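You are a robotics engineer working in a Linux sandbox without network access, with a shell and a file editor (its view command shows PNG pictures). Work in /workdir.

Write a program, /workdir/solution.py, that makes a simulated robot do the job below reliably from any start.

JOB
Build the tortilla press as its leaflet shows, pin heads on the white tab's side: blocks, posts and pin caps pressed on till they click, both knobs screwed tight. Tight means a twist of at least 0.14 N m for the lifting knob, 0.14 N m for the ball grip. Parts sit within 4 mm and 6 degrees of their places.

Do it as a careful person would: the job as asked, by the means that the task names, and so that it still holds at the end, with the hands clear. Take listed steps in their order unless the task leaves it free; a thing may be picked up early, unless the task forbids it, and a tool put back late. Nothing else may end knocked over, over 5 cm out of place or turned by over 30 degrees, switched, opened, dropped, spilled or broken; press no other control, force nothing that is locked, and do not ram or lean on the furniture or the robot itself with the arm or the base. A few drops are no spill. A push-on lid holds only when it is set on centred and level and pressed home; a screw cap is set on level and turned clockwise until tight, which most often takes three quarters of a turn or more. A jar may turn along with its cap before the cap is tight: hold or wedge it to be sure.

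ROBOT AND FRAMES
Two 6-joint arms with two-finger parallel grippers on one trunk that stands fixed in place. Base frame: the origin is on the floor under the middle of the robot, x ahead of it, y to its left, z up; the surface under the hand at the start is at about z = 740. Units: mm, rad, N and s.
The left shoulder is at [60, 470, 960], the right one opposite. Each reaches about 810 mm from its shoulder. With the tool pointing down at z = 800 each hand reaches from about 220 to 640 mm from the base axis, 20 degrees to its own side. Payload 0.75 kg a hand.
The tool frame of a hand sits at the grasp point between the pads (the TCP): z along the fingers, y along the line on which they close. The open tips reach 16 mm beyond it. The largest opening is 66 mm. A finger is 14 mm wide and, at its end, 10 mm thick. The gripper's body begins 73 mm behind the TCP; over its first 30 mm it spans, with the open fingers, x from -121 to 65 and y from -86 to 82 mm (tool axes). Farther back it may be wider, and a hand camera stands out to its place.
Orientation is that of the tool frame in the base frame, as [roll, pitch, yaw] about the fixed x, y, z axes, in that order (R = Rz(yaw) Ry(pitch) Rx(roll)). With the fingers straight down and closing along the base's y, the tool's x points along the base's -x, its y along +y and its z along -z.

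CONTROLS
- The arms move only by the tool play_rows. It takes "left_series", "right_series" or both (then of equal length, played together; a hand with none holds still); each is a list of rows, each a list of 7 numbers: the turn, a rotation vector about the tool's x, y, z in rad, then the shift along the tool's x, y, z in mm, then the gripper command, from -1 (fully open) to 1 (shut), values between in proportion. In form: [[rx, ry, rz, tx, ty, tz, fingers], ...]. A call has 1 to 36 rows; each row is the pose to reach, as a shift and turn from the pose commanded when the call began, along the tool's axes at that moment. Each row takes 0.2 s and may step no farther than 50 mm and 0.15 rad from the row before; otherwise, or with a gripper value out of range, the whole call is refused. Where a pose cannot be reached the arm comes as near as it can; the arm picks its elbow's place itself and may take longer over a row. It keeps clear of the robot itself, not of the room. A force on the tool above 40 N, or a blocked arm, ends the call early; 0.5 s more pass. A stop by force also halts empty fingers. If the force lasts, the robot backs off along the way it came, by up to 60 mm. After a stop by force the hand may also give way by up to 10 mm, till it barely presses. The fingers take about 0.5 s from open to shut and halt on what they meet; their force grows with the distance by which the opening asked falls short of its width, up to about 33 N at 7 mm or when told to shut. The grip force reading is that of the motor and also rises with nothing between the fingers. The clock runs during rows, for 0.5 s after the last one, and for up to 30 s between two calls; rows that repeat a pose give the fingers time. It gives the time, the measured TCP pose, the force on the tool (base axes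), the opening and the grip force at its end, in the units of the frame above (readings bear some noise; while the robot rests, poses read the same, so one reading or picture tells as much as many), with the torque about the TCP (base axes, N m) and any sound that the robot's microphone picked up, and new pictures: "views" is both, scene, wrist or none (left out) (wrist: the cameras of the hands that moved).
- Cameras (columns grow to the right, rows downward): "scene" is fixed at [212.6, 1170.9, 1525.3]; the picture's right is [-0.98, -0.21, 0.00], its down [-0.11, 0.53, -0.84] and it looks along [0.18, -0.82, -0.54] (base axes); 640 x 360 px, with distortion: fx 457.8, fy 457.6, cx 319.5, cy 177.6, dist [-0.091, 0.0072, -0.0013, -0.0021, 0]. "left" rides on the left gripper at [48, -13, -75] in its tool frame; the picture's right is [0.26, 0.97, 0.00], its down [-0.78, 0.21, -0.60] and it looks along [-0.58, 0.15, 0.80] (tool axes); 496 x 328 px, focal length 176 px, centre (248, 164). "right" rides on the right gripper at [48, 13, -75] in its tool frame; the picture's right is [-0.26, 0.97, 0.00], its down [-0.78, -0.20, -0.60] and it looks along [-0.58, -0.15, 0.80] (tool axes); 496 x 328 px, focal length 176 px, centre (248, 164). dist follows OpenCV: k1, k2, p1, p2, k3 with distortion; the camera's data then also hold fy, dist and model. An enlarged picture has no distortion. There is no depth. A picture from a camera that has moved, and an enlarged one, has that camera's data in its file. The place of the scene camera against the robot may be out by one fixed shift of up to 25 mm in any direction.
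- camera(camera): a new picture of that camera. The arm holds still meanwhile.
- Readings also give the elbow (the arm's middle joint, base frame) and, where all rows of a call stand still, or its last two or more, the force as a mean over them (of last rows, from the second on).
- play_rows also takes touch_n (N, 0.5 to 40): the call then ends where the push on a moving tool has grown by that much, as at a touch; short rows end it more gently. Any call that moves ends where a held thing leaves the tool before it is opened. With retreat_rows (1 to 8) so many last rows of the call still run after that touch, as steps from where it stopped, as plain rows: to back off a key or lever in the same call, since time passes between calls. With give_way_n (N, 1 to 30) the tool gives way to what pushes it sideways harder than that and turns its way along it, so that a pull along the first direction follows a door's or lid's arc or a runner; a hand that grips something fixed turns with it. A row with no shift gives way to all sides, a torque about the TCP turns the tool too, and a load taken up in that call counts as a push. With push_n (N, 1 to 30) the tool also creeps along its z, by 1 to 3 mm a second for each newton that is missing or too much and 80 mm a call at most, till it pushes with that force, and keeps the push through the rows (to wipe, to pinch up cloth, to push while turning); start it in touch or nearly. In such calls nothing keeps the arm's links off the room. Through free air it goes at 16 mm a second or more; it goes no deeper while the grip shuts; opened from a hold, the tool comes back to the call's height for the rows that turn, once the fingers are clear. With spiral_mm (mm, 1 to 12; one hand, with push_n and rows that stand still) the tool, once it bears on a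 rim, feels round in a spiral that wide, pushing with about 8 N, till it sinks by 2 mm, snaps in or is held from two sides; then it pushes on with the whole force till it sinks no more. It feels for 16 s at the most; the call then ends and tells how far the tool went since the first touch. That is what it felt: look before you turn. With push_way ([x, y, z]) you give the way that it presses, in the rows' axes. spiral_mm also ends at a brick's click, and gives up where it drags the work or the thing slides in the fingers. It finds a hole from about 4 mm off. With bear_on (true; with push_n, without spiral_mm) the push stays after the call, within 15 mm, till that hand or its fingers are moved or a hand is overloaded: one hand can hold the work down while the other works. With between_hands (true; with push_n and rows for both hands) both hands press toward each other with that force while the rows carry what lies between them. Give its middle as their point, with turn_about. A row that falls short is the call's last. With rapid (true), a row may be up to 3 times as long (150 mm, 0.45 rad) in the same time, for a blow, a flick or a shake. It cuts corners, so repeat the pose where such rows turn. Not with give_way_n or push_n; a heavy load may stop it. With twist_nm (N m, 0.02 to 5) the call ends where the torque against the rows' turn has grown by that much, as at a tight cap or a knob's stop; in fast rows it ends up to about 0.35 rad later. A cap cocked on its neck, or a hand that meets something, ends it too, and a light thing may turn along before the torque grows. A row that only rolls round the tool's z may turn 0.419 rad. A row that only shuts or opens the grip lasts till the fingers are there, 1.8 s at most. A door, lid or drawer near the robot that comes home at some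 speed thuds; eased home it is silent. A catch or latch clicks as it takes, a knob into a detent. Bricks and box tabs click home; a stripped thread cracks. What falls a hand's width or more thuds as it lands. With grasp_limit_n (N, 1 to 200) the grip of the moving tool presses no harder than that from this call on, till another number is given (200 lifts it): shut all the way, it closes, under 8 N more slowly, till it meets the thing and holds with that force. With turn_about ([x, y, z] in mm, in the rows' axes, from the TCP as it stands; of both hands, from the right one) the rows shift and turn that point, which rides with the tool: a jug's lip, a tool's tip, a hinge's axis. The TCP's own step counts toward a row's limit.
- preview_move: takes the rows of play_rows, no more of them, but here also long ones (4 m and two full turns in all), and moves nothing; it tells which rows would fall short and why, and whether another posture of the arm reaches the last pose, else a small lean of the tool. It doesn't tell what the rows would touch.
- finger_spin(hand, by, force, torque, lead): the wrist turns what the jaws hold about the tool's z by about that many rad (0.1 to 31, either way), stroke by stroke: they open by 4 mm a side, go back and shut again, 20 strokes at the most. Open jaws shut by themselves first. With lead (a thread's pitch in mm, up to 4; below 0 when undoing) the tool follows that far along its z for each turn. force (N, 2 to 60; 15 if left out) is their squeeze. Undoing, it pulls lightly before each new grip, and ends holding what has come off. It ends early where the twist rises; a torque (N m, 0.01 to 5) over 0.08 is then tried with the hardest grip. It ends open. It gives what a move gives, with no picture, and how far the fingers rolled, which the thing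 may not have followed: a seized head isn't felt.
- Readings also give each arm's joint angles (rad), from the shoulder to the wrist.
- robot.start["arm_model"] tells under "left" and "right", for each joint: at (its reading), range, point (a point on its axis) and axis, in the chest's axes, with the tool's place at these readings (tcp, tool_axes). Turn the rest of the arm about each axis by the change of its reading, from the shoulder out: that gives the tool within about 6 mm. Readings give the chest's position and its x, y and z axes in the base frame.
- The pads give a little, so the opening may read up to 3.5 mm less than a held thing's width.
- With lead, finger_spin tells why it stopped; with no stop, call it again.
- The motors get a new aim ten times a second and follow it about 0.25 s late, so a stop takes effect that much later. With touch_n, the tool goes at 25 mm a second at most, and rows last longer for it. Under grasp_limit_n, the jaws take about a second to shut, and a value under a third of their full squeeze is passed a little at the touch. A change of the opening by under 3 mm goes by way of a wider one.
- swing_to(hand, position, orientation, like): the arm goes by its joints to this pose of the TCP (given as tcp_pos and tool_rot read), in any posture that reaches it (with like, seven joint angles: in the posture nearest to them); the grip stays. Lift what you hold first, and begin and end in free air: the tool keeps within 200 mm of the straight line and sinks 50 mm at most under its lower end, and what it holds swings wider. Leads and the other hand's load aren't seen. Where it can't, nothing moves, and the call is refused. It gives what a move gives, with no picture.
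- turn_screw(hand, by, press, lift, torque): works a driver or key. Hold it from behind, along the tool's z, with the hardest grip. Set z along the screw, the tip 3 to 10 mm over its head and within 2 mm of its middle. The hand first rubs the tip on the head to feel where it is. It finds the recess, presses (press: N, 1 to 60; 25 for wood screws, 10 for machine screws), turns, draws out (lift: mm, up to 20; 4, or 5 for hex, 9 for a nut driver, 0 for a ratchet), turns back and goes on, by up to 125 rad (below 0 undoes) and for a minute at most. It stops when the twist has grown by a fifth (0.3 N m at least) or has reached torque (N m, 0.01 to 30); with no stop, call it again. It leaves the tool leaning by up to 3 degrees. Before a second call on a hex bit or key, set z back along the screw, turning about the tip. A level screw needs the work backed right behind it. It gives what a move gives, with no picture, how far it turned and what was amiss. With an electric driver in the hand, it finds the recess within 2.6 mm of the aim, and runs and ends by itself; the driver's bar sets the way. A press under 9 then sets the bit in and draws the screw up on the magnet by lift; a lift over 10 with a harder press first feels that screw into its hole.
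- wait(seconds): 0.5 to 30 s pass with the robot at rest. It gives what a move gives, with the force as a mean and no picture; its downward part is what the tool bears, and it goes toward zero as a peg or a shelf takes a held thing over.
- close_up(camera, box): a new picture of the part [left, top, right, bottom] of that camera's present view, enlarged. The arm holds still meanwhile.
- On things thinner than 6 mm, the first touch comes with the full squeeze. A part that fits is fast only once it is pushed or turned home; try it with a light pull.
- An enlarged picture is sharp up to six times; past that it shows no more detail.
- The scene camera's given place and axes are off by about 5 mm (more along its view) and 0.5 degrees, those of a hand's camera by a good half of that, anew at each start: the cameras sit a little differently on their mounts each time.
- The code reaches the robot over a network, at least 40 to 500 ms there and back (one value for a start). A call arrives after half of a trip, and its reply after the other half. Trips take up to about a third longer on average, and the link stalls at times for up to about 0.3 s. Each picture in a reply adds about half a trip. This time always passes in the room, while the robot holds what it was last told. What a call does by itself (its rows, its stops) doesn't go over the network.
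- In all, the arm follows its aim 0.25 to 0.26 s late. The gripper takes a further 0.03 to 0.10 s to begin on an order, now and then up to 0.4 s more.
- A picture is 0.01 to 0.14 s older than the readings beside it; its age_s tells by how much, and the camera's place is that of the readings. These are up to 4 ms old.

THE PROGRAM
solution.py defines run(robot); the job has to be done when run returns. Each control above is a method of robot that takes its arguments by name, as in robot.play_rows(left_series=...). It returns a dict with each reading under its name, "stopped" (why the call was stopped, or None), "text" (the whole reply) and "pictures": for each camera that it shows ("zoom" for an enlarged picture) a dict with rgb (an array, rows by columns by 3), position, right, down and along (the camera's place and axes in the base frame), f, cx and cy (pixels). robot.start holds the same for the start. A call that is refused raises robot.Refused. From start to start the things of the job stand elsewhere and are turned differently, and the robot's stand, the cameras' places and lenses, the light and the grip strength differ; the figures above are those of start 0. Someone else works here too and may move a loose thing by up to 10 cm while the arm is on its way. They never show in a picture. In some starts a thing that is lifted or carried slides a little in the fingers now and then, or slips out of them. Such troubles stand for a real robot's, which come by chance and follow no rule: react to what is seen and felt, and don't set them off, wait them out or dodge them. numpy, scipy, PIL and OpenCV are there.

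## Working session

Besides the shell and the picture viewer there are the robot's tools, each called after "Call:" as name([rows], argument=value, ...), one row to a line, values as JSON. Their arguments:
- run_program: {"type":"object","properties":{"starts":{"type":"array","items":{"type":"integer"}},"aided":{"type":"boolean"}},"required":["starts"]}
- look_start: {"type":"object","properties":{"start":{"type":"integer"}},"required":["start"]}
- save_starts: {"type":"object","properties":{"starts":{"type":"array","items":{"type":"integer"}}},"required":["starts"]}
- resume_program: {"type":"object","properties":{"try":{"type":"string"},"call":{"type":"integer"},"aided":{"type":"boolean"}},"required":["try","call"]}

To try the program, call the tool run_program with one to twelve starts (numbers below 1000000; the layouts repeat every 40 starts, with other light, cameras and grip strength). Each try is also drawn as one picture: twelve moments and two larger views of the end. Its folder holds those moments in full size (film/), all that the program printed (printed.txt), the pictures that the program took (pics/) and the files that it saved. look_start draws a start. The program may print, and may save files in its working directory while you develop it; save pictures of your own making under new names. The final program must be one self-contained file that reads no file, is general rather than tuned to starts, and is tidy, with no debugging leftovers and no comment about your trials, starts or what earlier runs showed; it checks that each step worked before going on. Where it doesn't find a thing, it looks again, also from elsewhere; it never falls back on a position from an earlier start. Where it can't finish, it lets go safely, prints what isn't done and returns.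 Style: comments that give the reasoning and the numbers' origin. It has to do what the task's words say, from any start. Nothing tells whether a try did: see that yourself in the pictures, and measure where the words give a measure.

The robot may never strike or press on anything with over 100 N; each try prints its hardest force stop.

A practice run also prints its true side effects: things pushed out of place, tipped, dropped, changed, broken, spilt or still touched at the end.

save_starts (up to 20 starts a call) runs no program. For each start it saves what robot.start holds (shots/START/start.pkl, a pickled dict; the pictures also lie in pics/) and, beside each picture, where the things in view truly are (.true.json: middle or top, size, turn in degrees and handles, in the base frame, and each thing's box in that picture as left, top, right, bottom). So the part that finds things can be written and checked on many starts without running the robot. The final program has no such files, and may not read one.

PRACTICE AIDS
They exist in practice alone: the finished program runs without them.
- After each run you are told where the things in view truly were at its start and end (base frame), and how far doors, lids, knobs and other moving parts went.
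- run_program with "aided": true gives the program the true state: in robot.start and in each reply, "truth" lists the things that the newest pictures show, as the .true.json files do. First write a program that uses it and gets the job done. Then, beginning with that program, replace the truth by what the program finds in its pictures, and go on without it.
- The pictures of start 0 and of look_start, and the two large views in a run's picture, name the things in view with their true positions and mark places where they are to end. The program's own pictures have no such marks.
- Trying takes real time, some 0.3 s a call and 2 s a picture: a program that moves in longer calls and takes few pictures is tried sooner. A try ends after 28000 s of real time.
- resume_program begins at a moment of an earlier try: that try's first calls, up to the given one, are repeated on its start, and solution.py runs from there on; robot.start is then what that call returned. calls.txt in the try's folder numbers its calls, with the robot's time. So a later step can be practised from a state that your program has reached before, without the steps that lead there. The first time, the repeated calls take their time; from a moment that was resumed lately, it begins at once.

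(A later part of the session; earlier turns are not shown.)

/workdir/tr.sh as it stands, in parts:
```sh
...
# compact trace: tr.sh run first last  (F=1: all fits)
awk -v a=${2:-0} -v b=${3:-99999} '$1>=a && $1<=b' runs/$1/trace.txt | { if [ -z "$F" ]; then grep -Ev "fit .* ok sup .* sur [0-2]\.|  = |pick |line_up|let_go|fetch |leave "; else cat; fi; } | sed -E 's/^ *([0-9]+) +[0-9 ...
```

View /tmp/m.jpg

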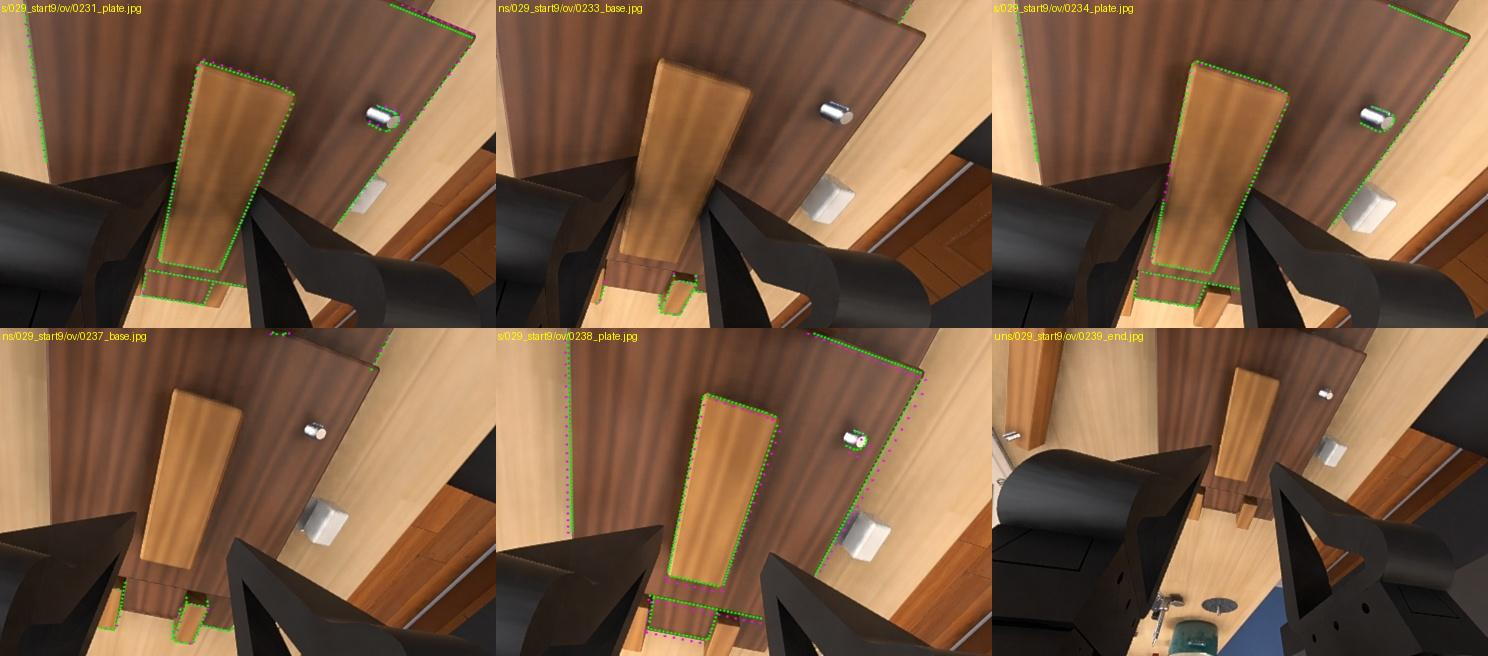

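```bash
cd /workdir; grep -n "step screw\|screw " runs/029_start5/trace.txt | head; awk '/step screw the lift/{f=1} f' runs/029_start5/trace.txt | awk '/line_up/{f=1} f' | sed -E 's/^ *([0-9]+) +[0-9.]+ /\1 /; s/ sd \[.*//; s/ trim \[[^]]*\]//; s/\]z\[[^]]*\]/]/g; s/ True//; s/ +/ /g; s/\[ /[/g' | grep -vE "> play_rows \{'(grasp|twist)[a-z_]*': [0-9.]+\} *$|fingers " | cut -c1-220 | head -120
```

```text
321: 307  411.7 #### step screw the lifting knob on
371: 346  481.4 screw  left
332 line_up Fitting
332 travel left [344.7 76.8 848.3]
334 fit plate ok sup 0.51 sur 3.6 n 400 d [-0.2 2.1 -1. ] [-0.7 0. 0.5]
335 fit knob ok sup 0.58 sur 0.3 n 170 d [-0.1 -0. 0. ] [0. -0.1 0. ]
336 close_in left [346.9 76.4 823.3] 0.7/0.9/0.4 [0.4 0.6 -0.9] F [0.4 -0.8 2.9]
337 fit plate ok sup 0.56 sur 1.4 n 400 d [-0.3 0.1 -0. ] [-0.2 -0. -0. ]
338 fit knob ok sup 0.58 sur 0.2 n 170 d [0.1 -0. -0.1] [0. -0.1 -0. ]
338 enter Fitting 6
342 close_in left [346.9 76.6 818.4] 2.1/-0.8/0.4 1.5/1.3/0.2 1.9/-0.6/0.6 1.4/0.4/0.3 [-0.4 1.3 -0.4] F [0.1 0. 2.9]
343 truth plate [400.0, 131.0, 783.0] -90.0 0 [764.0, 802.0]
343 truth long pin [398.0, 207.0, 772.0] 89.0 90 [762.0, 783.0]
343 glide left [346.9 76.6 809.4] left [-1. 1.3 -2.1] F [-0.1 0.3 7.3] miss [1.7 -0.3 7.1] turn [-0.2 -0.3 -0.1]
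344 fit plate ok sup 0.53 sur 1.7 n 400 d [0.8 1.6 0. ] [-0.1 -0. 1.2]
345 fit knob ok sup 0.55 sur 1.2 n 166 d [0.4 -0.1 -0. ] [-0.3 -1.7 -0. ]
346 truth plate [401.0, 131.0, 783.0] -89.0 0 [764.0, 802.0]
346 glide left [349.9 73.9 809.6] left [-0. -0.5 -1.9] F [-7.8 10.8 4.3] miss [0.5 0.2 7. ] turn [-0. -0.1 -0.3]
346 screw left
346 let_go left knob20 9
347 roll q6 -0.228 cmd -0.225 twist -0.02 gap 32.3 z 810.7 F [-6.92 9.06 1.57]
348 roll q6 -0.228 cmd -0.225 twist -0.02 gap 32.3 z 810.8 F [-6.19 8.09 1.33]
349 roll q6 0.968 cmd 0.975 twist 0.01 gap 32.3 z 810.5 F [0.2 0.1 2.2]
350 truth disc [383.0, 116.0, 770.0] -91.0 0 [759.0, 781.0]
350 truth plate [402.0, 131.0, 783.0] -88.0 0 [764.0, 802.0]
350 truth block [369.0, 208.0, 775.0] 89.0 0 [762.0, 788.0]
350 truth post [377.0, 24.0, 795.0] 88.0 0 [762.0, 827.0]
350 truth post [415.0, 23.0, 795.0] -91.0 0 [762.0, 827.0]
350 truth knob [352.0, 73.0, 798.0] -43.0 0 [788.0, 808.0]
350 roll q6 0.974 cmd 0.975 twist -0.02 gap 24.8 z 810.3 F [-0.32 1.17 2.87]
351 truth knob [352.0, 74.0, 798.0] -163.0 0 [788.0, 808.0]
351 roll q6 -1.118 cmd -1.125 twist 0.04 gap 24.8 z 810.0 F [0.9 -0.7 0.7]
352 roll q6 -1.12 cmd -1.125 twist 0.01 gap 32.5 z 809.9 F [-2.63 3.83 1.23]
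353 roll q6 0.966 cmd 0.975 twist 0.02 gap 32.5 z 809.2 F [-0.6 2.3 0.8]
354 roll q6 0.975 cmd 0.975 twist -0.02 gap 24.6 z 809.2 F [-2.26 3.46 1.47]
355 roll q6 -1.117 cmd -1.125 twist 0.04 gap 24.3 z 809.0 F [-1.7 4.5 1.2]
356 truth base [398.0, 115.0, 756.0] -91.0 0 [740.0, 772.0]
356 truth disc [383.0, 115.0, 770.0] -91.0 0 [759.0, 781.0]
356 truth plate [402.0, 130.0, 783.0] -88.0 0 [764.0, 802.0]
356 truth long pin [398.0, 206.0, 772.0] 90.0 90 [762.0, 783.0]
356 truth block [429.0, 206.0, 775.0] -91.0 0 [762.0, 788.0]
356 truth block [369.0, 207.0, 775.0] 89.0 0 [762.0, 788.0]
356 truth post [378.0, 23.0, 795.0] 89.0 0 [762.0, 827.0]
356 truth post [416.0, 22.0, 795.0] -91.0 0 [762.0, 827.0]
356 truth knob [352.0, 72.0, 797.0] 81.0 0 [787.0, 807.0]
356 roll q6 -1.118 cmd -1.125 twist 0.03 gap 32.2 z 808.6 F [1.07 -0.5 1.4 ]
357 truth post [379.0, 23.0, 795.0] 88.0 3 [762.0, 828.0]
357 > play_rows {} heard: pop
357 roll q6 0.966 cmd 0.975 twist -0.06 gap 32.3 z 808.5 F [1.7 -1.8 0.7]
358 truth post [379.0, 24.0, 797.0] 88.0 3 [763.0, 830.0]
358 roll q6 0.972 cmd 0.975 twist 0.03 gap 24.3 z 808.4 F [-0.47 0.3 0.82]
359 truth post [378.0, 23.0, 796.0] 87.0 0 [763.0, 828.0]
359 truth knob [352.0, 72.0, 798.0] -37.0 0 [788.0, 808.0]
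359 roll q6 -1.113 cmd -1.125 twist 0.08 gap 24.2 z 808.7 F [-4. 5.2 0.2]
360 truth plate [401.0, 130.0, 783.0] -88.0 0 [764.0, 802.0]
360 truth post [377.0, 22.0, 796.0] 89.0 1 [763.0, 829.0]
360 truth knob [351.0, 72.0, 797.0] -37.0 0 [787.0, 807.0]
360 roll q6 -1.123 cmd -1.125 twist -0.01 gap 32.7 z 808.5 F [-1.9 3.11 0.97]
361 truth post [380.0, 25.0, 797.0] 89.0 7 [763.0, 832.0]
361 roll q6 0.969 cmd 0.975 twist 0.01 gap 32.7 z 808.5 F [-1.2 3.3 -0.7]
362 truth base [398.0, 114.0, 756.0] -91.0 0 [740.0, 772.0]
362 truth post [380.0, 24.0, 797.0] 88.0 6 [763.0, 831.0]
362 roll q6 0.973 cmd 0.975 twist -0.02 gap 24.6 z 808.4 F [1.07 -1.49 1.51]
363 truth knob [351.0, 73.0, 797.0] -157.0 0 [787.0, 807.0]
363 roll q6 -1.118 cmd -1.125 twist 0.01 gap 24.6 z 808.5 F [0.3 0.7 0.9]
364 truth disc [383.0, 114.0, 770.0] -91.0 0 [759.0, 781.0]
364 truth post [378.0, 22.0, 796.0] 87.0 1 [763.0, 829.0]
364 roll q6 -1.123 cmd -1.125 twist 0.0 gap 32.3 z 808.4 F [1.33 -1.13 1.04]
365 roll q6 0.968 cmd 0.975 twist -0.07 gap 32.3 z 808.2 F [0.8 -0.3 0.9]
366 truth post [380.0, 25.0, 797.0] 88.0 6 [762.0, 831.0]
366 roll q6 0.976 cmd 0.975 twist 0.02 gap 24.1 z 808.2 F [1.53 -1.71 0.92]
367 truth knob [350.0, 73.0, 797.0] 85.0 0 [787.0, 807.0]
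367 roll q6 -1.114 cmd -1.125 twist 0.07 gap 24.1 z 808.2 F [-3.4 5.2 0.7]
368 truth knob [350.0, 73.0, 796.0] 85.0 0 [786.0, 806.0]
368 roll q6 -1.118 cmd -1.125 twist 0.0 gap 32.0 z 808.3 F [-1.24 1.59 0.27]
369 roll q6 0.968 cmd 0.975 twist -0.06 gap 32.0 z 808.0 F [0.7 0.8 1.7]
370 roll q6 0.971 cmd 0.975 twist 0.01 gap 23.9 z 808.0 F [-1.01 1.15 1.05]
371 roll q6 -1.112 cmd -1.125 twist 0.07 gap 23.9 z 808.0 F [1.3 -2. 1. ]
372 truth plate [401.0, 129.0, 783.0] -89.0 0 [764.0, 802.0]
372 truth knob [350.0, 72.0, 796.0] -36.0 0 [786.0, 806.0]
372 roll q6 -1.121 cmd -1.125 twist -0.02 gap 32.1 z 808.0 F [-0.24 0.54 0.31]
373 truth post [380.0, 24.0, 797.0] 88.0 5 [763.0, 831.0]
373 roll q6 0.966 cmd 0.975 twist -0.02 gap 32.1 z 808.4 F [-3.4 3.4 0.8]
374 truth post [380.0, 25.0, 797.0] 88.0 5 [762.0, 831.0]
374 roll q6 0.976 cmd 0.975 twist 0.04 gap 24.4 z 808.4 F [-3.12 3.77 0.49]
375 roll q6 -1.117 cmd -1.125 twist 0.0 gap 24.4 z 808.0 F [-0.1 -0.9 0.2]
376 roll q6 -1.122 cmd -1.125 twist -0.03 gap 32.5 z 807.9 F [1.62 -2.16 0.44]
377 truth post [380.0, 24.0, 797.0] 88.0 6 [763.0, 831.0]
377 roll q6 0.97 cmd 0.975 twist -0.03 gap 32.5 z 807.9 F [-0.5 0.2 0.3]
378 truth post [380.0, 25.0, 797.0] 88.0 6 [762.0, 831.0]
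378 roll q6 0.972 cmd 0.975 twist -0.03 gap 24.0 z 807.7 F [-0.03 -0.07 0.21]
379 roll q6 -1.112 cmd -1.125 twist 0.06 gap 24.0 z 807.6 F [0.3 -1. 0.1]
380 truth post [378.0, 21.0, 797.0] 87.0 3 [763.0, 830.0]
380 truth knob [350.0, 72.0, 795.0] 86.0 0 [785.0, 805.0]
380 roll q6 -1.123 cmd -1.125 twist -0.01 gap 32.6 z 807.5 F [-1.02 1. -0.21]
381 truth post [380.0, 24.0, 797.0] 89.0 5 [763.0, 831.0]
381 roll q6 0.968 cmd 0.975 twist -0.03 gap 32.6 z 808.1 F [-2.3 3.5 0. ]
382 truth post [379.0, 24.0, 797.0] 88.0 5 [763.0, 831.0]
382 truth knob [350.0, 73.0, 795.0] 86.0 0 [785.0, 805.0]
382 roll q6 0.977 cmd 0.975 twist 0.03 gap 23.8 z 808.1 F [0.28 -0.46 0.73]
383 roll q6 -1.114 cmd -1.125 twist 0.09 gap 23.8 z 807.7 F [1.7 -0.9 0.2]
384 roll q6 -1.123 cmd -1.125 twist -0.03 gap 32.0 z 807.6 F [1.74 -1.82 0.28]
385 truth post [380.0, 24.0, 797.0] 88.0 6 [763.0, 831.0]
385 roll q6 0.969 cmd 0.975 twist -0.02 gap 32.0 z 807.6 F [-0.5 2.1 -0.2]
386 roll q6 0.974 cmd 0.975 twist 0.01 gap 25.0 z 807.6 F [0.35 -0.28 0.25]
387 truth post [377.0, 23.0, 796.0] 87.0 0 [763.0, 829.0]
387 roll q6 -1.115 cmd -1.125 twist 0.05 gap 25.0 z 807.8 F [-3.1 3.4 0.1]
388 roll q6 -1.126 cmd -1.125 twist 0.0 gap 32.7 z 807.8 F [-1.03 1.44 0.86]
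389 roll q6 0.965 cmd 0.975 twist -0.03 gap 32.7 z 807.8 F [-2. 1.6 0.5]
390 roll q6 0.978 cmd 0.975 twist -0.02 gap 23.8 z 807.9 F [-1.38 2.46 0.7 ]
391 truth post [377.0, 22.0, 796.0] 88.0 0 [763.0, 829.0]
391 roll q6 -1.116 cmd -1.125 twist 0.04 gap 23.8 z 808.0 F [-2. 2.4 -0.8]
392 truth post [378.0, 21.0, 796.0] 87.0 3 [763.0, 830.0]
392 truth knob [350.0, 73.0, 794.0] 86.0 0 [784.0, 804.0]
392 roll q6 -1.125 cmd -1.125 twist 0.01 gap 33.0 z 807.9 F [2.07 -2.72 -0.07]
393 roll q6 0.97 cmd 0.975 twist -0.04 gap 33.0 z 807.8 F [-2.2 3. -0.1]
394 truth post [380.0, 24.0, 797.0] 88.0 5 [762.0, 831.0]
394 truth knob [350.0, 72.0, 794.0] 86.0 0 [784.0, 804.0]
394 roll q6 0.974 cmd 0.975 twist -0.0 gap 24.4 z 807.7 F [0.46 -0.52 0.1 ]
395 roll q6 -1.118 cmd -1.125 twist 0.03 gap 24.1 z 806.9 F [-1.2 2.3 -0.2]
396 truth post [378.0, 22.0, 796.0] 87.0 2 [763.0, 830.0]
396 roll q6 -1.126 cmd -1.125 twist -0.03 gap 31.9 z 806.8 F [2.33 -2.93 0.25]
```

```bash
cd /workdir; ls; wc -l src/*.py dev/*.py solution.py; cat solution.py
```

```text
dev
keep_011_1
keep_011_2
keep_012_2
layouts.py
mont.py
pics
runs
shots
solution.py
src
start0
tr.sh
v
   210 src/a_geom.py
   162 src/b_parts.py
   273 src/c_vision.py
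    99 src/d_belief.py
   317 src/e_arm.py
   170 src/f_world.py
   301 src/g_plan.py
   257 src/h_skills.py
   233 src/k_job.py
    17 dev/an1.py
    16 dev/an10.py
    30 dev/an11.py
    15 dev/an12.py
    17 dev/an13.py
     8 dev/an14.py
    36 dev/an2.py
    22 dev/an20.py
    16 dev/an21.py
    15 dev/an22.py
     6 dev/an23.py
    27 dev/an3.py
    24 dev/an4.py
    23 dev/an5.py
    25 dev/an6.py
    11 dev/an7.py
    22 dev/an8.py
    22 dev/an9.py
    10 dev/dry.py
    23 dev/dry2.py
    23 dev/dry3.py
    10 dev/dry4.py
    25 dev/dry5.py
    80 dev/ex.py
    65 dev/exp026.py
   176 dev/harness.py
     7 dev/load.py
    43 dev/mock.py
    24 dev/refit.py
    46 dev/shp.py
    25 dev/shp2.py
    27 dev/shp3.py
    12 dev/shp4.py
    13 dev/shp5.py
    14 dev/t1.py
     9 dev/t2.py
    10 dev/t3.py
    14 dev/t4.py
    50 dev/vz.py
    17 solution.py
  3097 total
import sys; sys.path.insert(0,'/workdir/dev')
from harness import *
from prog import *
def run(robot):
    trace_all()
    J=Job(Proxy(robot)); w=S.world=J.world; cheat(w,start_no()%40); H=J.hands; base=J.base=w.all('base')[0]
    collect(w)
    for a in w.arms: w.park(a)
    for a in w.arms[::-1]:
        H.go(a,w.viewpoints(a,np.array([400,100*a.sign,750]),260)[0][1]); w.find_fingers(a); w.see(a,base)
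    for name,f,*a in J.steps():
        try: log('#### step',name); f(*a); log('clicked',w.link.clicked); snap(min(w.arms,key=lambda x:x.pose[2,3]),'end')
        except Exception as e:
            print(name,repr(e)); log(traceback.format_exc(limit=-3))
            for x in w.arms: snap(x,'fail')
            break
    finish()
```

```bash
cd /workdir; cat src/a_geom.py src/b_parts.py
```

```text
import copy
import functools
import itertools

import cv2
import numpy as np
from scipy.spatial import ConvexHull

# ----------------------------------------------------------------------------------------------
# Poses: 4 x 4 matrices, in mm and rad
# ----------------------------------------------------------------------------------------------
X, Y, Z = np.eye(3)
DEG = np.pi / 180


def unit(v):
    v = np.asarray(v, float)
    return v / np.maximum(np.linalg.norm(v, axis=-1, keepdims=True), 1e-12)


def rot(vector):
    return cv2.Rodrigues(np.asarray(vector, float))[0]


def rotvec(R):
    w = np.array([R[2, 1] - R[1, 2], R[0, 2] - R[2, 0], R[1, 0] - R[0, 1]]) / 2
    sin, cos = np.linalg.norm(w), (np.trace(R[:3, :3]) - 1) / 2
    if cos < -0.99:
        return cv2.Rodrigues(np.ascontiguousarray(R[:3, :3]))[0].ravel()
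    return w * (np.arctan2(sin, cos) / sin if sin > 1e-9 else 1.0)


def frame(R=None, p=(0, 0, 0)):
    T = np.eye(4)
    if R is not None:
        T[:3, :3] = R
    T[:3, 3] = p
    return T


def shift(x=0.0, y=0.0, z=0.0):
    return frame(None, (x, y, z))


def turn(vector):
    return frame(rot(vector))


def inv(T):
    return frame(T[:3, :3].T, -T[:3, :3].T @ T[:3, 3])


def apply(T, points):
    return np.asarray(points, float) @ T[:3, :3].T + T[:3, 3]


def moved(T, vector):
    """T shifted along the axes of the frame that it is given in."""
    return frame(T[:3, :3], T[:3, 3] + vector)


def square(R):
    u, _, vt = np.linalg.svd(np.asarray(R, float))
    return u @ vt


def between(A, B, share):
    return frame(A[:3, :3] @ rot(share * rotvec(A[:3, :3].T @ B[:3, :3])),
                 A[:3, 3] + share * (B[:3, 3] - A[:3, 3]))


def difference(A, B):
    """Shift and turn that take A to B, along the outer axes."""
    return np.r_[B[:3, 3] - A[:3, 3], rotvec(B[:3, :3] @ A[:3, :3].T)]


def wrap(angle, period=2 * np.pi):
    return (angle + period / 2) % period - period / 2


def yaw_of(T):
    return np.arctan2(T[1, 0] - T[0, 1], T[0, 0] + T[1, 1])


# ----------------------------------------------------------------------------------------------
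# Shapes: unions of convex pieces, with extra lines for holes and recesses
# ----------------------------------------------------------------------------------------------
class Piece:
    """The convex hull of some corners, grown by a radius that rounds its edges."""

    def __init__(self, corners, radius=0.0, colour=None, creases=True):
        corners = np.asarray(corners, float)
        hull = ConvexHull(corners)
        normals = hull.equations[:, :3]
        edges = []
        for face, (triangle, neighbours) in enumerate(zip(hull.simplices, hull.neighbors)):
            for k, other in enumerate(neighbours):
                if other > face and normals[face] @ normals[other] < 0.99999:
                    edges.append((triangle[k - 1], triangle[k - 2], face, other))
        a, b, first, second = np.array(edges).T
        self.corners, self.radius, self.colour, self.creases = corners[hull.vertices], radius, colour, creases
        self.starts, self.ends = corners[a], corners[b]
        self.first, self.second = normals[first], normals[second]
        self.sharp = creases & (np.sum(self.first * self.second, 1) < 0.5)
        planes = np.unique(hull.equations.round(5) + 0.0, axis=0)
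        self.normals, self.offsets = planes[:, :3], radius - planes[:, 3]
        self.low, self.high = corners.min(0) - radius, corners.max(0) + radius
        self.middle = (self.low + self.high) / 2
        self.reach = np.linalg.norm(corners - self.middle, axis=1).max() + radius

    def distance(self, points):
        """Distance outside the piece (a lower bound beside its edges), negative inside."""
        return (points @ self.normals.T - self.offsets).max(-1)

    def hides(self, points, eye, grow):
        """Whether the line of sight from each point to the eye runs through the piece."""
        room = self.offsets + grow - points @ self.normals.T
        rate = (eye - points) @ self.normals.T
        with np.errstate(divide="ignore", invalid="ignore"):
            at = room / rate
        enters = np.where(rate < 0, at, 0).max(1).clip(0)
        leaves = np.where(rate >= 0, at, 1).min(1).clip(None, 1)
        return enters < leaves


def box(x, y, z, radius=0.0, colour=None, creases=True):
    spans = [(low + radius, high - radius) for low, high in (x, y, z)]
    return Piece(list(itertools.product(*spans)), radius, colour, creases)


def ring(radius, count=32, first=0.0, last=2 * np.pi):
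    angles = np.linspace(first, last, count + 1)
    return radius * np.c_[np.cos(angles), np.sin(angles), np.zeros(count + 1)]


def lathe(profile, place=np.eye(4), colour=None, sides=24, radius=0.0, creases=True):
    """A body of revolution about the z of place, from (radius, z) pairs."""
    # 1.006: a polygon of 24 sides is on average that much narrower than its circle.
    corners = np.vstack([ring(1.006 * r, sides)[:-1] + z * Z for r, z in profile])
    return Piece(apply(place, corners), radius, colour, creases)


class Shape:
    def __init__(self, pieces, lines=(), margin=-0.3, true_from=-np.inf):
        """lines: (points of a polyline, normal of the face that it is drawn on).
        margin: how far round itself it spoils the edges of things behind it.
        true_from: the z from which on its edges are those of the real thing."""
        self.pieces, self.lines, self.margin, self.true_from = list(pieces), list(lines), margin, true_from
        self.corners = np.vstack([piece.corners for piece in self.pieces])
        self.middle = (self.corners.min(0) + self.corners.max(0)) / 2
        self.reach = np.linalg.norm(self.corners - self.middle, axis=1).max()

    def joined(self, other, pose):
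        """This shape with another one fixed to it."""
        pieces = [Piece(apply(pose, piece.corners), piece.radius, piece.colour, piece.creases) for piece in other.pieces]
        lines = [(apply(pose, points), pose[:3, :3] @ normal) for points, normal in other.lines]
        return Shape(self.pieces + pieces, self.lines + lines)

    def distance(self, points, enough=40.0):
        """The least distance of some points from the shape, or enough."""
        for piece in self.pieces:
            near = ((points > piece.low - enough) & (points < piece.high + enough)).all(1)
            if near.any():
                enough = min(enough, piece.distance(points[near]).min())
        return enough

    def skin(self):
        """Points along all edges, for checks of clearance; closer together on small pieces."""
        points = []
        for piece in self.pieces:
            for start, end in zip(piece.starts, piece.ends):
                count = int(np.linalg.norm(end - start) / np.clip(piece.reach / 8, 5, 12)) + 2
                points.append(np.linspace(start, end, count))
        points = np.vstack(points)
        return points[np.unique(np.round(points / 2.5), axis=0, return_index=True)[1]]

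    def hides(self, points, eye, owners=-1):
        """Which points the shape hides from an eye. No piece hides the points that it owns."""
        hidden = np.zeros(len(points), bool)
        ways = unit(points - eye)
        for index, piece in enumerate(self.pieces):
            near = np.linalg.norm(np.cross(ways, piece.middle - eye), axis=1) < piece.reach + self.margin + 1
            near &= ~hidden & (owners != index)
            if near.any():
                hidden[near] = piece.hides(points[near], eye, self.margin)
        return hidden

    def edges(self, eye):
        """The edges that face an eye: starts, ends, the way out of the outline (0 for an inner
        edge) and the index of the piece (-1 for a drawn line)."""
        found = []
        for index, piece in enumerate(self.pieces):
            sight = eye - piece.starts
            a, b = np.sum(piece.first * sight, 1), np.sum(piece.second * sight, 1)
            outline = (a > 0) != (b > 0)
            # An inner edge beside a face seen at a grazing angle merges with the outline.
            inner = piece.sharp & (np.minimum(a, b) > 0.1 * np.linalg.norm(sight, axis=1))
            take = outline | inner
            starts, ends = piece.starts[take], piece.ends[take]
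            mean = unit(piece.first[take] + piece.second[take])
            out = unit(np.cross(ends - starts, sight[take]))
            out *= np.where(np.sum(out * mean, 1) < 0, -1, 1)[:, None] * outline[take, None]
            lift = piece.radius * np.where(outline[take, None], out, mean)
            found.append((starts + lift, ends + lift, out, np.full(len(out), index)))
        for points, normal in self.lines:
            if unit(eye - points[0]) @ normal > 0.15:
                count = len(points) - 1
                found.append((points[:-1], points[1:], np.zeros((count, 3)), np.full(count, -1)))
        return [np.concatenate(column) for column in zip(*found)]
# ----------------------------------------------------------------------------------------------
# The kit. Sizes are measured from close pictures of the parts. All parts that stand have their
# origin in the middle of their foot; on the press, x runs from the hinge to the posts and the
# white tab lies towards -y. Pins and caps have z along the way in which the pins go in.
# ----------------------------------------------------------------------------------------------
TABLE = 740.0
ACROSS = turn(-np.pi / 2 * X)        # lays z along +y
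HALF_TURN = turn(np.pi * Z)
DOWN = np.diag([-1.0, 1.0, -1.0])    # a tool that points down and closes along y
FEET = 2.0                           # the base's board stands this far above the table
DECK = 20.0                          # the base's top
DOWEL = 10.5                         # how far dowels and studs stand out
AXLE_X = 92.0                        # both pins lie this far from the middle
HINGE_ROW, POST_ROW = 30.0, 19.0     # the dowel rows' distances from the middle line
HINGE_HOLE, POST_HOLE = 12.0, 50.0   # the holes' heights in block and post
HEAD = 12.0                          # a pin head's length
PIN_LENGTH = {"long pin": 86.0, "short pin": 64.0}
PLATE_STUD, LEVER_STUD = np.array([40.3, -52.0, 20.0]), np.array([-102.0, 0.0, 20.0])
LEVER_HOLE = 102.5
# Where the parts belong on the base. A cap sits 1 mm from the block or post.
UPRIGHT_SEATS = [(kind, shift(end * AXLE_X, side * row, DECK))
                 for kind, end, row in (("block", -1, HINGE_ROW), ("post", 1, POST_ROW)) for side in (1, -1)]
DISC_SEAT, PLATE_SEAT, LEVER_SEAT = shift(z=17), shift(0.5, 0, 22), shift(AXLE_X - LEVER_HOLE, 0, 60.3)
PIN_SEATS = {"long pin": shift(-AXLE_X, -HINGE_ROW - 8, DECK + HINGE_HOLE) @ ACROSS,
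             "short pin": shift(AXLE_X, -POST_ROW - 8, DECK + POST_HOLE) @ ACROSS}
CAP_SEATS = {kind: PIN_SEATS[kind] @ shift(z=length - 9) for kind, length in PIN_LENGTH.items()}


def cross_hole(x, z, half_width, radius=4.85):
    return [(apply(shift(x, side * half_width, z) @ ACROSS, ring(radius, 16)), side * Y) for side in (1, -1)]


def slab(outline, half_width, radius, colour):
    """An outline of (x, z) pairs, drawn out along y."""
    return Piece([(x, side * (half_width - radius), z) for x, z in outline for side in (1, -1)], radius, colour)


def arc(x, z, radius, first, last):
    return [(x + a, z + b) for a, b, _ in ring(radius, 8, first * DEG, last * DEG)]


def stud(foot):
    return lathe([(3, -1), (3, 11)], shift(*foot), "steel", 12, creases=False)


def base_shape():
    dowels = [lathe([(3, -1), (3, 8.4), (1.8, DOWEL)], shift(end * AXLE_X + along, side * row, DECK), "dowel", 12,
                    creases=False)
              for end, row in ((-1, HINGE_ROW), (1, POST_ROW)) for side in (1, -1) for along in (12, -12)]
    return Shape([box((-115, 115), (-75, 75), (0, DECK), 1, "dark")] + dowels)


def upright_shape(height, hole):
    return Shape([box((-20, 20), (-8, 8), (0, height), 1.2, "oak")], cross_hole(0, hole, 8))


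def disc_shape():
    return Shape([lathe([(64, 0), (64, 4)], colour="white", sides=48), box((-11, 11), (-95, -62), (0, 3.6), 0, "white"),
                  box((-11, 11), (-96.5, -81.3), (0, 22), 1.5, "white")])


def plate_shape():
    tongue = slab(arc(-92.5, 10, 9, 90, 270) + [(-67, 1), (-67, 19)], 21, 0, "dark")
    return Shape([box((-68.6, 68.6), (-70, 70), (0, 20), 1, "dark"), box((-40, 40), (-15, 15), (19.5, 38.3), 1, "oak"),
                  tongue, stud(PLATE_STUD)], cross_hole(-92.5, 10, 21))


def lever_shape():
    bar = slab(arc(LEVER_HOLE, 10, 9, -90, 90) + [(-111.5, 1), (-111.5, 19)], 10, 1, "oak")
    return Shape([bar, stud(LEVER_STUD)], cross_hole(LEVER_HOLE, 10, 10))


def pin_shape(length):
    """Bright steel mirrors what is round it, so it has no colour to go by."""
    return Shape([lathe([(8, -HEAD), (8.5, 0.5 - HEAD), (8.5, -0.5), (8, 0)], creases=False),
                  lathe([(4, -1), (4, length - 2), (2.7, length)], sides=16, creases=False)],
                 [(ring(8.2, 24) - HEAD * Z, -Z), (ring(8.2, 24), Z)])


def cap_shape():
    return Shape([lathe([(7, 0), (8, 1), (8, 14), (7, 15)], colour="red")],
                 [(ring(4.6, 16), -Z), (ring(7, 24), -Z), (ring(7, 24) + 15 * Z, Z)])


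def knob_shape():
    return Shape([lathe([(12.25, 0), (12.25, 18), (10.5, 20)], colour="black")], [(ring(10.5, 24) + 20 * Z, Z)])


def ball_shape():
    ball = [(15 * np.sin(a), 24.5 - 15 * np.cos(a)) for a in np.linspace(0.4, np.pi - 0.01, 12)]
    return Shape([lathe(ball, colour="green", creases=False), lathe([(9, 0), (9, 14)], colour="green")])


def rest_shape():
    bars = [box((-68, 0), (y - 3.75, y + 3.75), (5, 17), 0.5) for y in (-25.8, 12.3)]
    return Shape([box((-68, 68), (-55, 55), (0, 6), 1, "oak"), box((2, 68), (-7.5, 8), (5, 12.5), 0.5)] + bars)


def finger_pieces(gap):
    """The fingers' outline, fitted to pictures from the hands' own cameras. Each row is a cross
    section: z, x from and to, inner and outer face beyond the opening."""
    blade = [(16, -2, 8, 0, 2), (-20, -14.7, 15, 3.5, 19), (-60, -29, 23, 7.5, 38)]
    root = [(-22, -15, 17, 5, 18), (-50, -30, 30, 9, 32), (-73, -32, 32, 9, 45)]
    return [Piece([(x, side * (gap / 2 + y), z) for z, *spans in sections for x in spans[:2] for y in spans[2:]],
                  colour="black", creases=False) for sections in (blade, root) for side in (1, -1)]


@functools.lru_cache(None)
def fingers(gap):
    return Shape(finger_pieces(gap), margin=0.8, true_from=-8)


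# Behind the fingers: the rail, the hand's camera, the box on the hand's back, and the wrist.
HAND_BODY = [box((-35, 35), (-86, 86), (-108, -73)), box((35, 68), (-28, 28), (-105, -68)),
             box((-121, -35), (-26, 26), (-152, -92)), box((-38, 38), (-38, 38), (-235, -108))]


@functools.lru_cache(None)
def hand(gap):
    pads = [box((-7, 7), sorted([side * gap / 2, side * (gap / 2 + 10)]), (-8, 16)) for side in (1, -1)]
    return Shape(finger_pieces(gap) + pads + HAND_BODY, margin=3)


@functools.lru_cache(None)
def palm(gap):
    """All but the fingertips, with the space between the fingers: what stands there gets caught."""
    web = [(x, side * (gap / 2 + y), z) for z, half, y in ((-26, 17, 22), (-73, 32, 45))
           for x in (half, -half) for side in (1, -1)]
    return Shape([Piece(web)] + HAND_BODY)


SHAPES = {"base": base_shape(), "block": upright_shape(26, HINGE_HOLE), "post": upright_shape(65, POST_HOLE),
          "disc": disc_shape(), "plate": plate_shape(), "lever": lever_shape(), "cap": cap_shape(),
          "knob": knob_shape(), "ball": ball_shape(), "rest": rest_shape(),
          **{kind: pin_shape(length) for kind, length in PIN_LENGTH.items()}}
# In N, from the parts' sizes; the soft arm sinks by 2.5 mm for each.
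WEIGHTS = {"plate": 3.0, "disc": 0.6, "lever": 0.6, "long pin": 0.5, "short pin": 0.4, "post": 0.3}
ROUND = ("knob", "ball", "cap", *PIN_LENGTH)


def lays_of(kind):
    """The ways in which a part can lie on the table, with its middle over the origin. The first is
    the usual one. A pin rests on its head and its tip, a fallen ball on its neck's rim."""
    tips = {"block": [0 * X, 90 * X, 90 * Y, 180 * X], "post": [0 * X, 90 * X, 90 * Y, 180 * X],
            "knob": [0 * X, 90 * X, 180 * X], "ball": [0 * X, 75.5 * X], "cap": [-90 * X, 0 * X, 180 * X],
            "long pin": [-93 * X], "short pin": [-94 * X]}.get(kind, [0 * X])
    shape, lays = SHAPES[kind], []
    for R in map(rot, np.array(tips) * DEG):
        lowest = min((piece.corners @ R[2]).min() - piece.radius for piece in shape.pieces)
        lays.append(frame(R, (*-(R @ shape.middle)[:2], TABLE + FEET * (kind == "base") - lowest)))
    return lays


LAYS = {kind: lays_of(kind) for kind in SHAPES}


def likenesses(kind, pose):
    """The poses in which a part looks the same. A round one that lies has the first with its x level."""
    if kind in ROUND and abs(pose[2, 2]) < 0.9:
        pose = pose @ turn(np.arctan2(pose[2, 0], -pose[2, 1]) * Z)
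    count = 24 if kind in ROUND else 2 if kind in ("block", "post") else 1
    return pose @ np.array([turn(2 * np.pi * k / count * Z) for k in range(count)])
```

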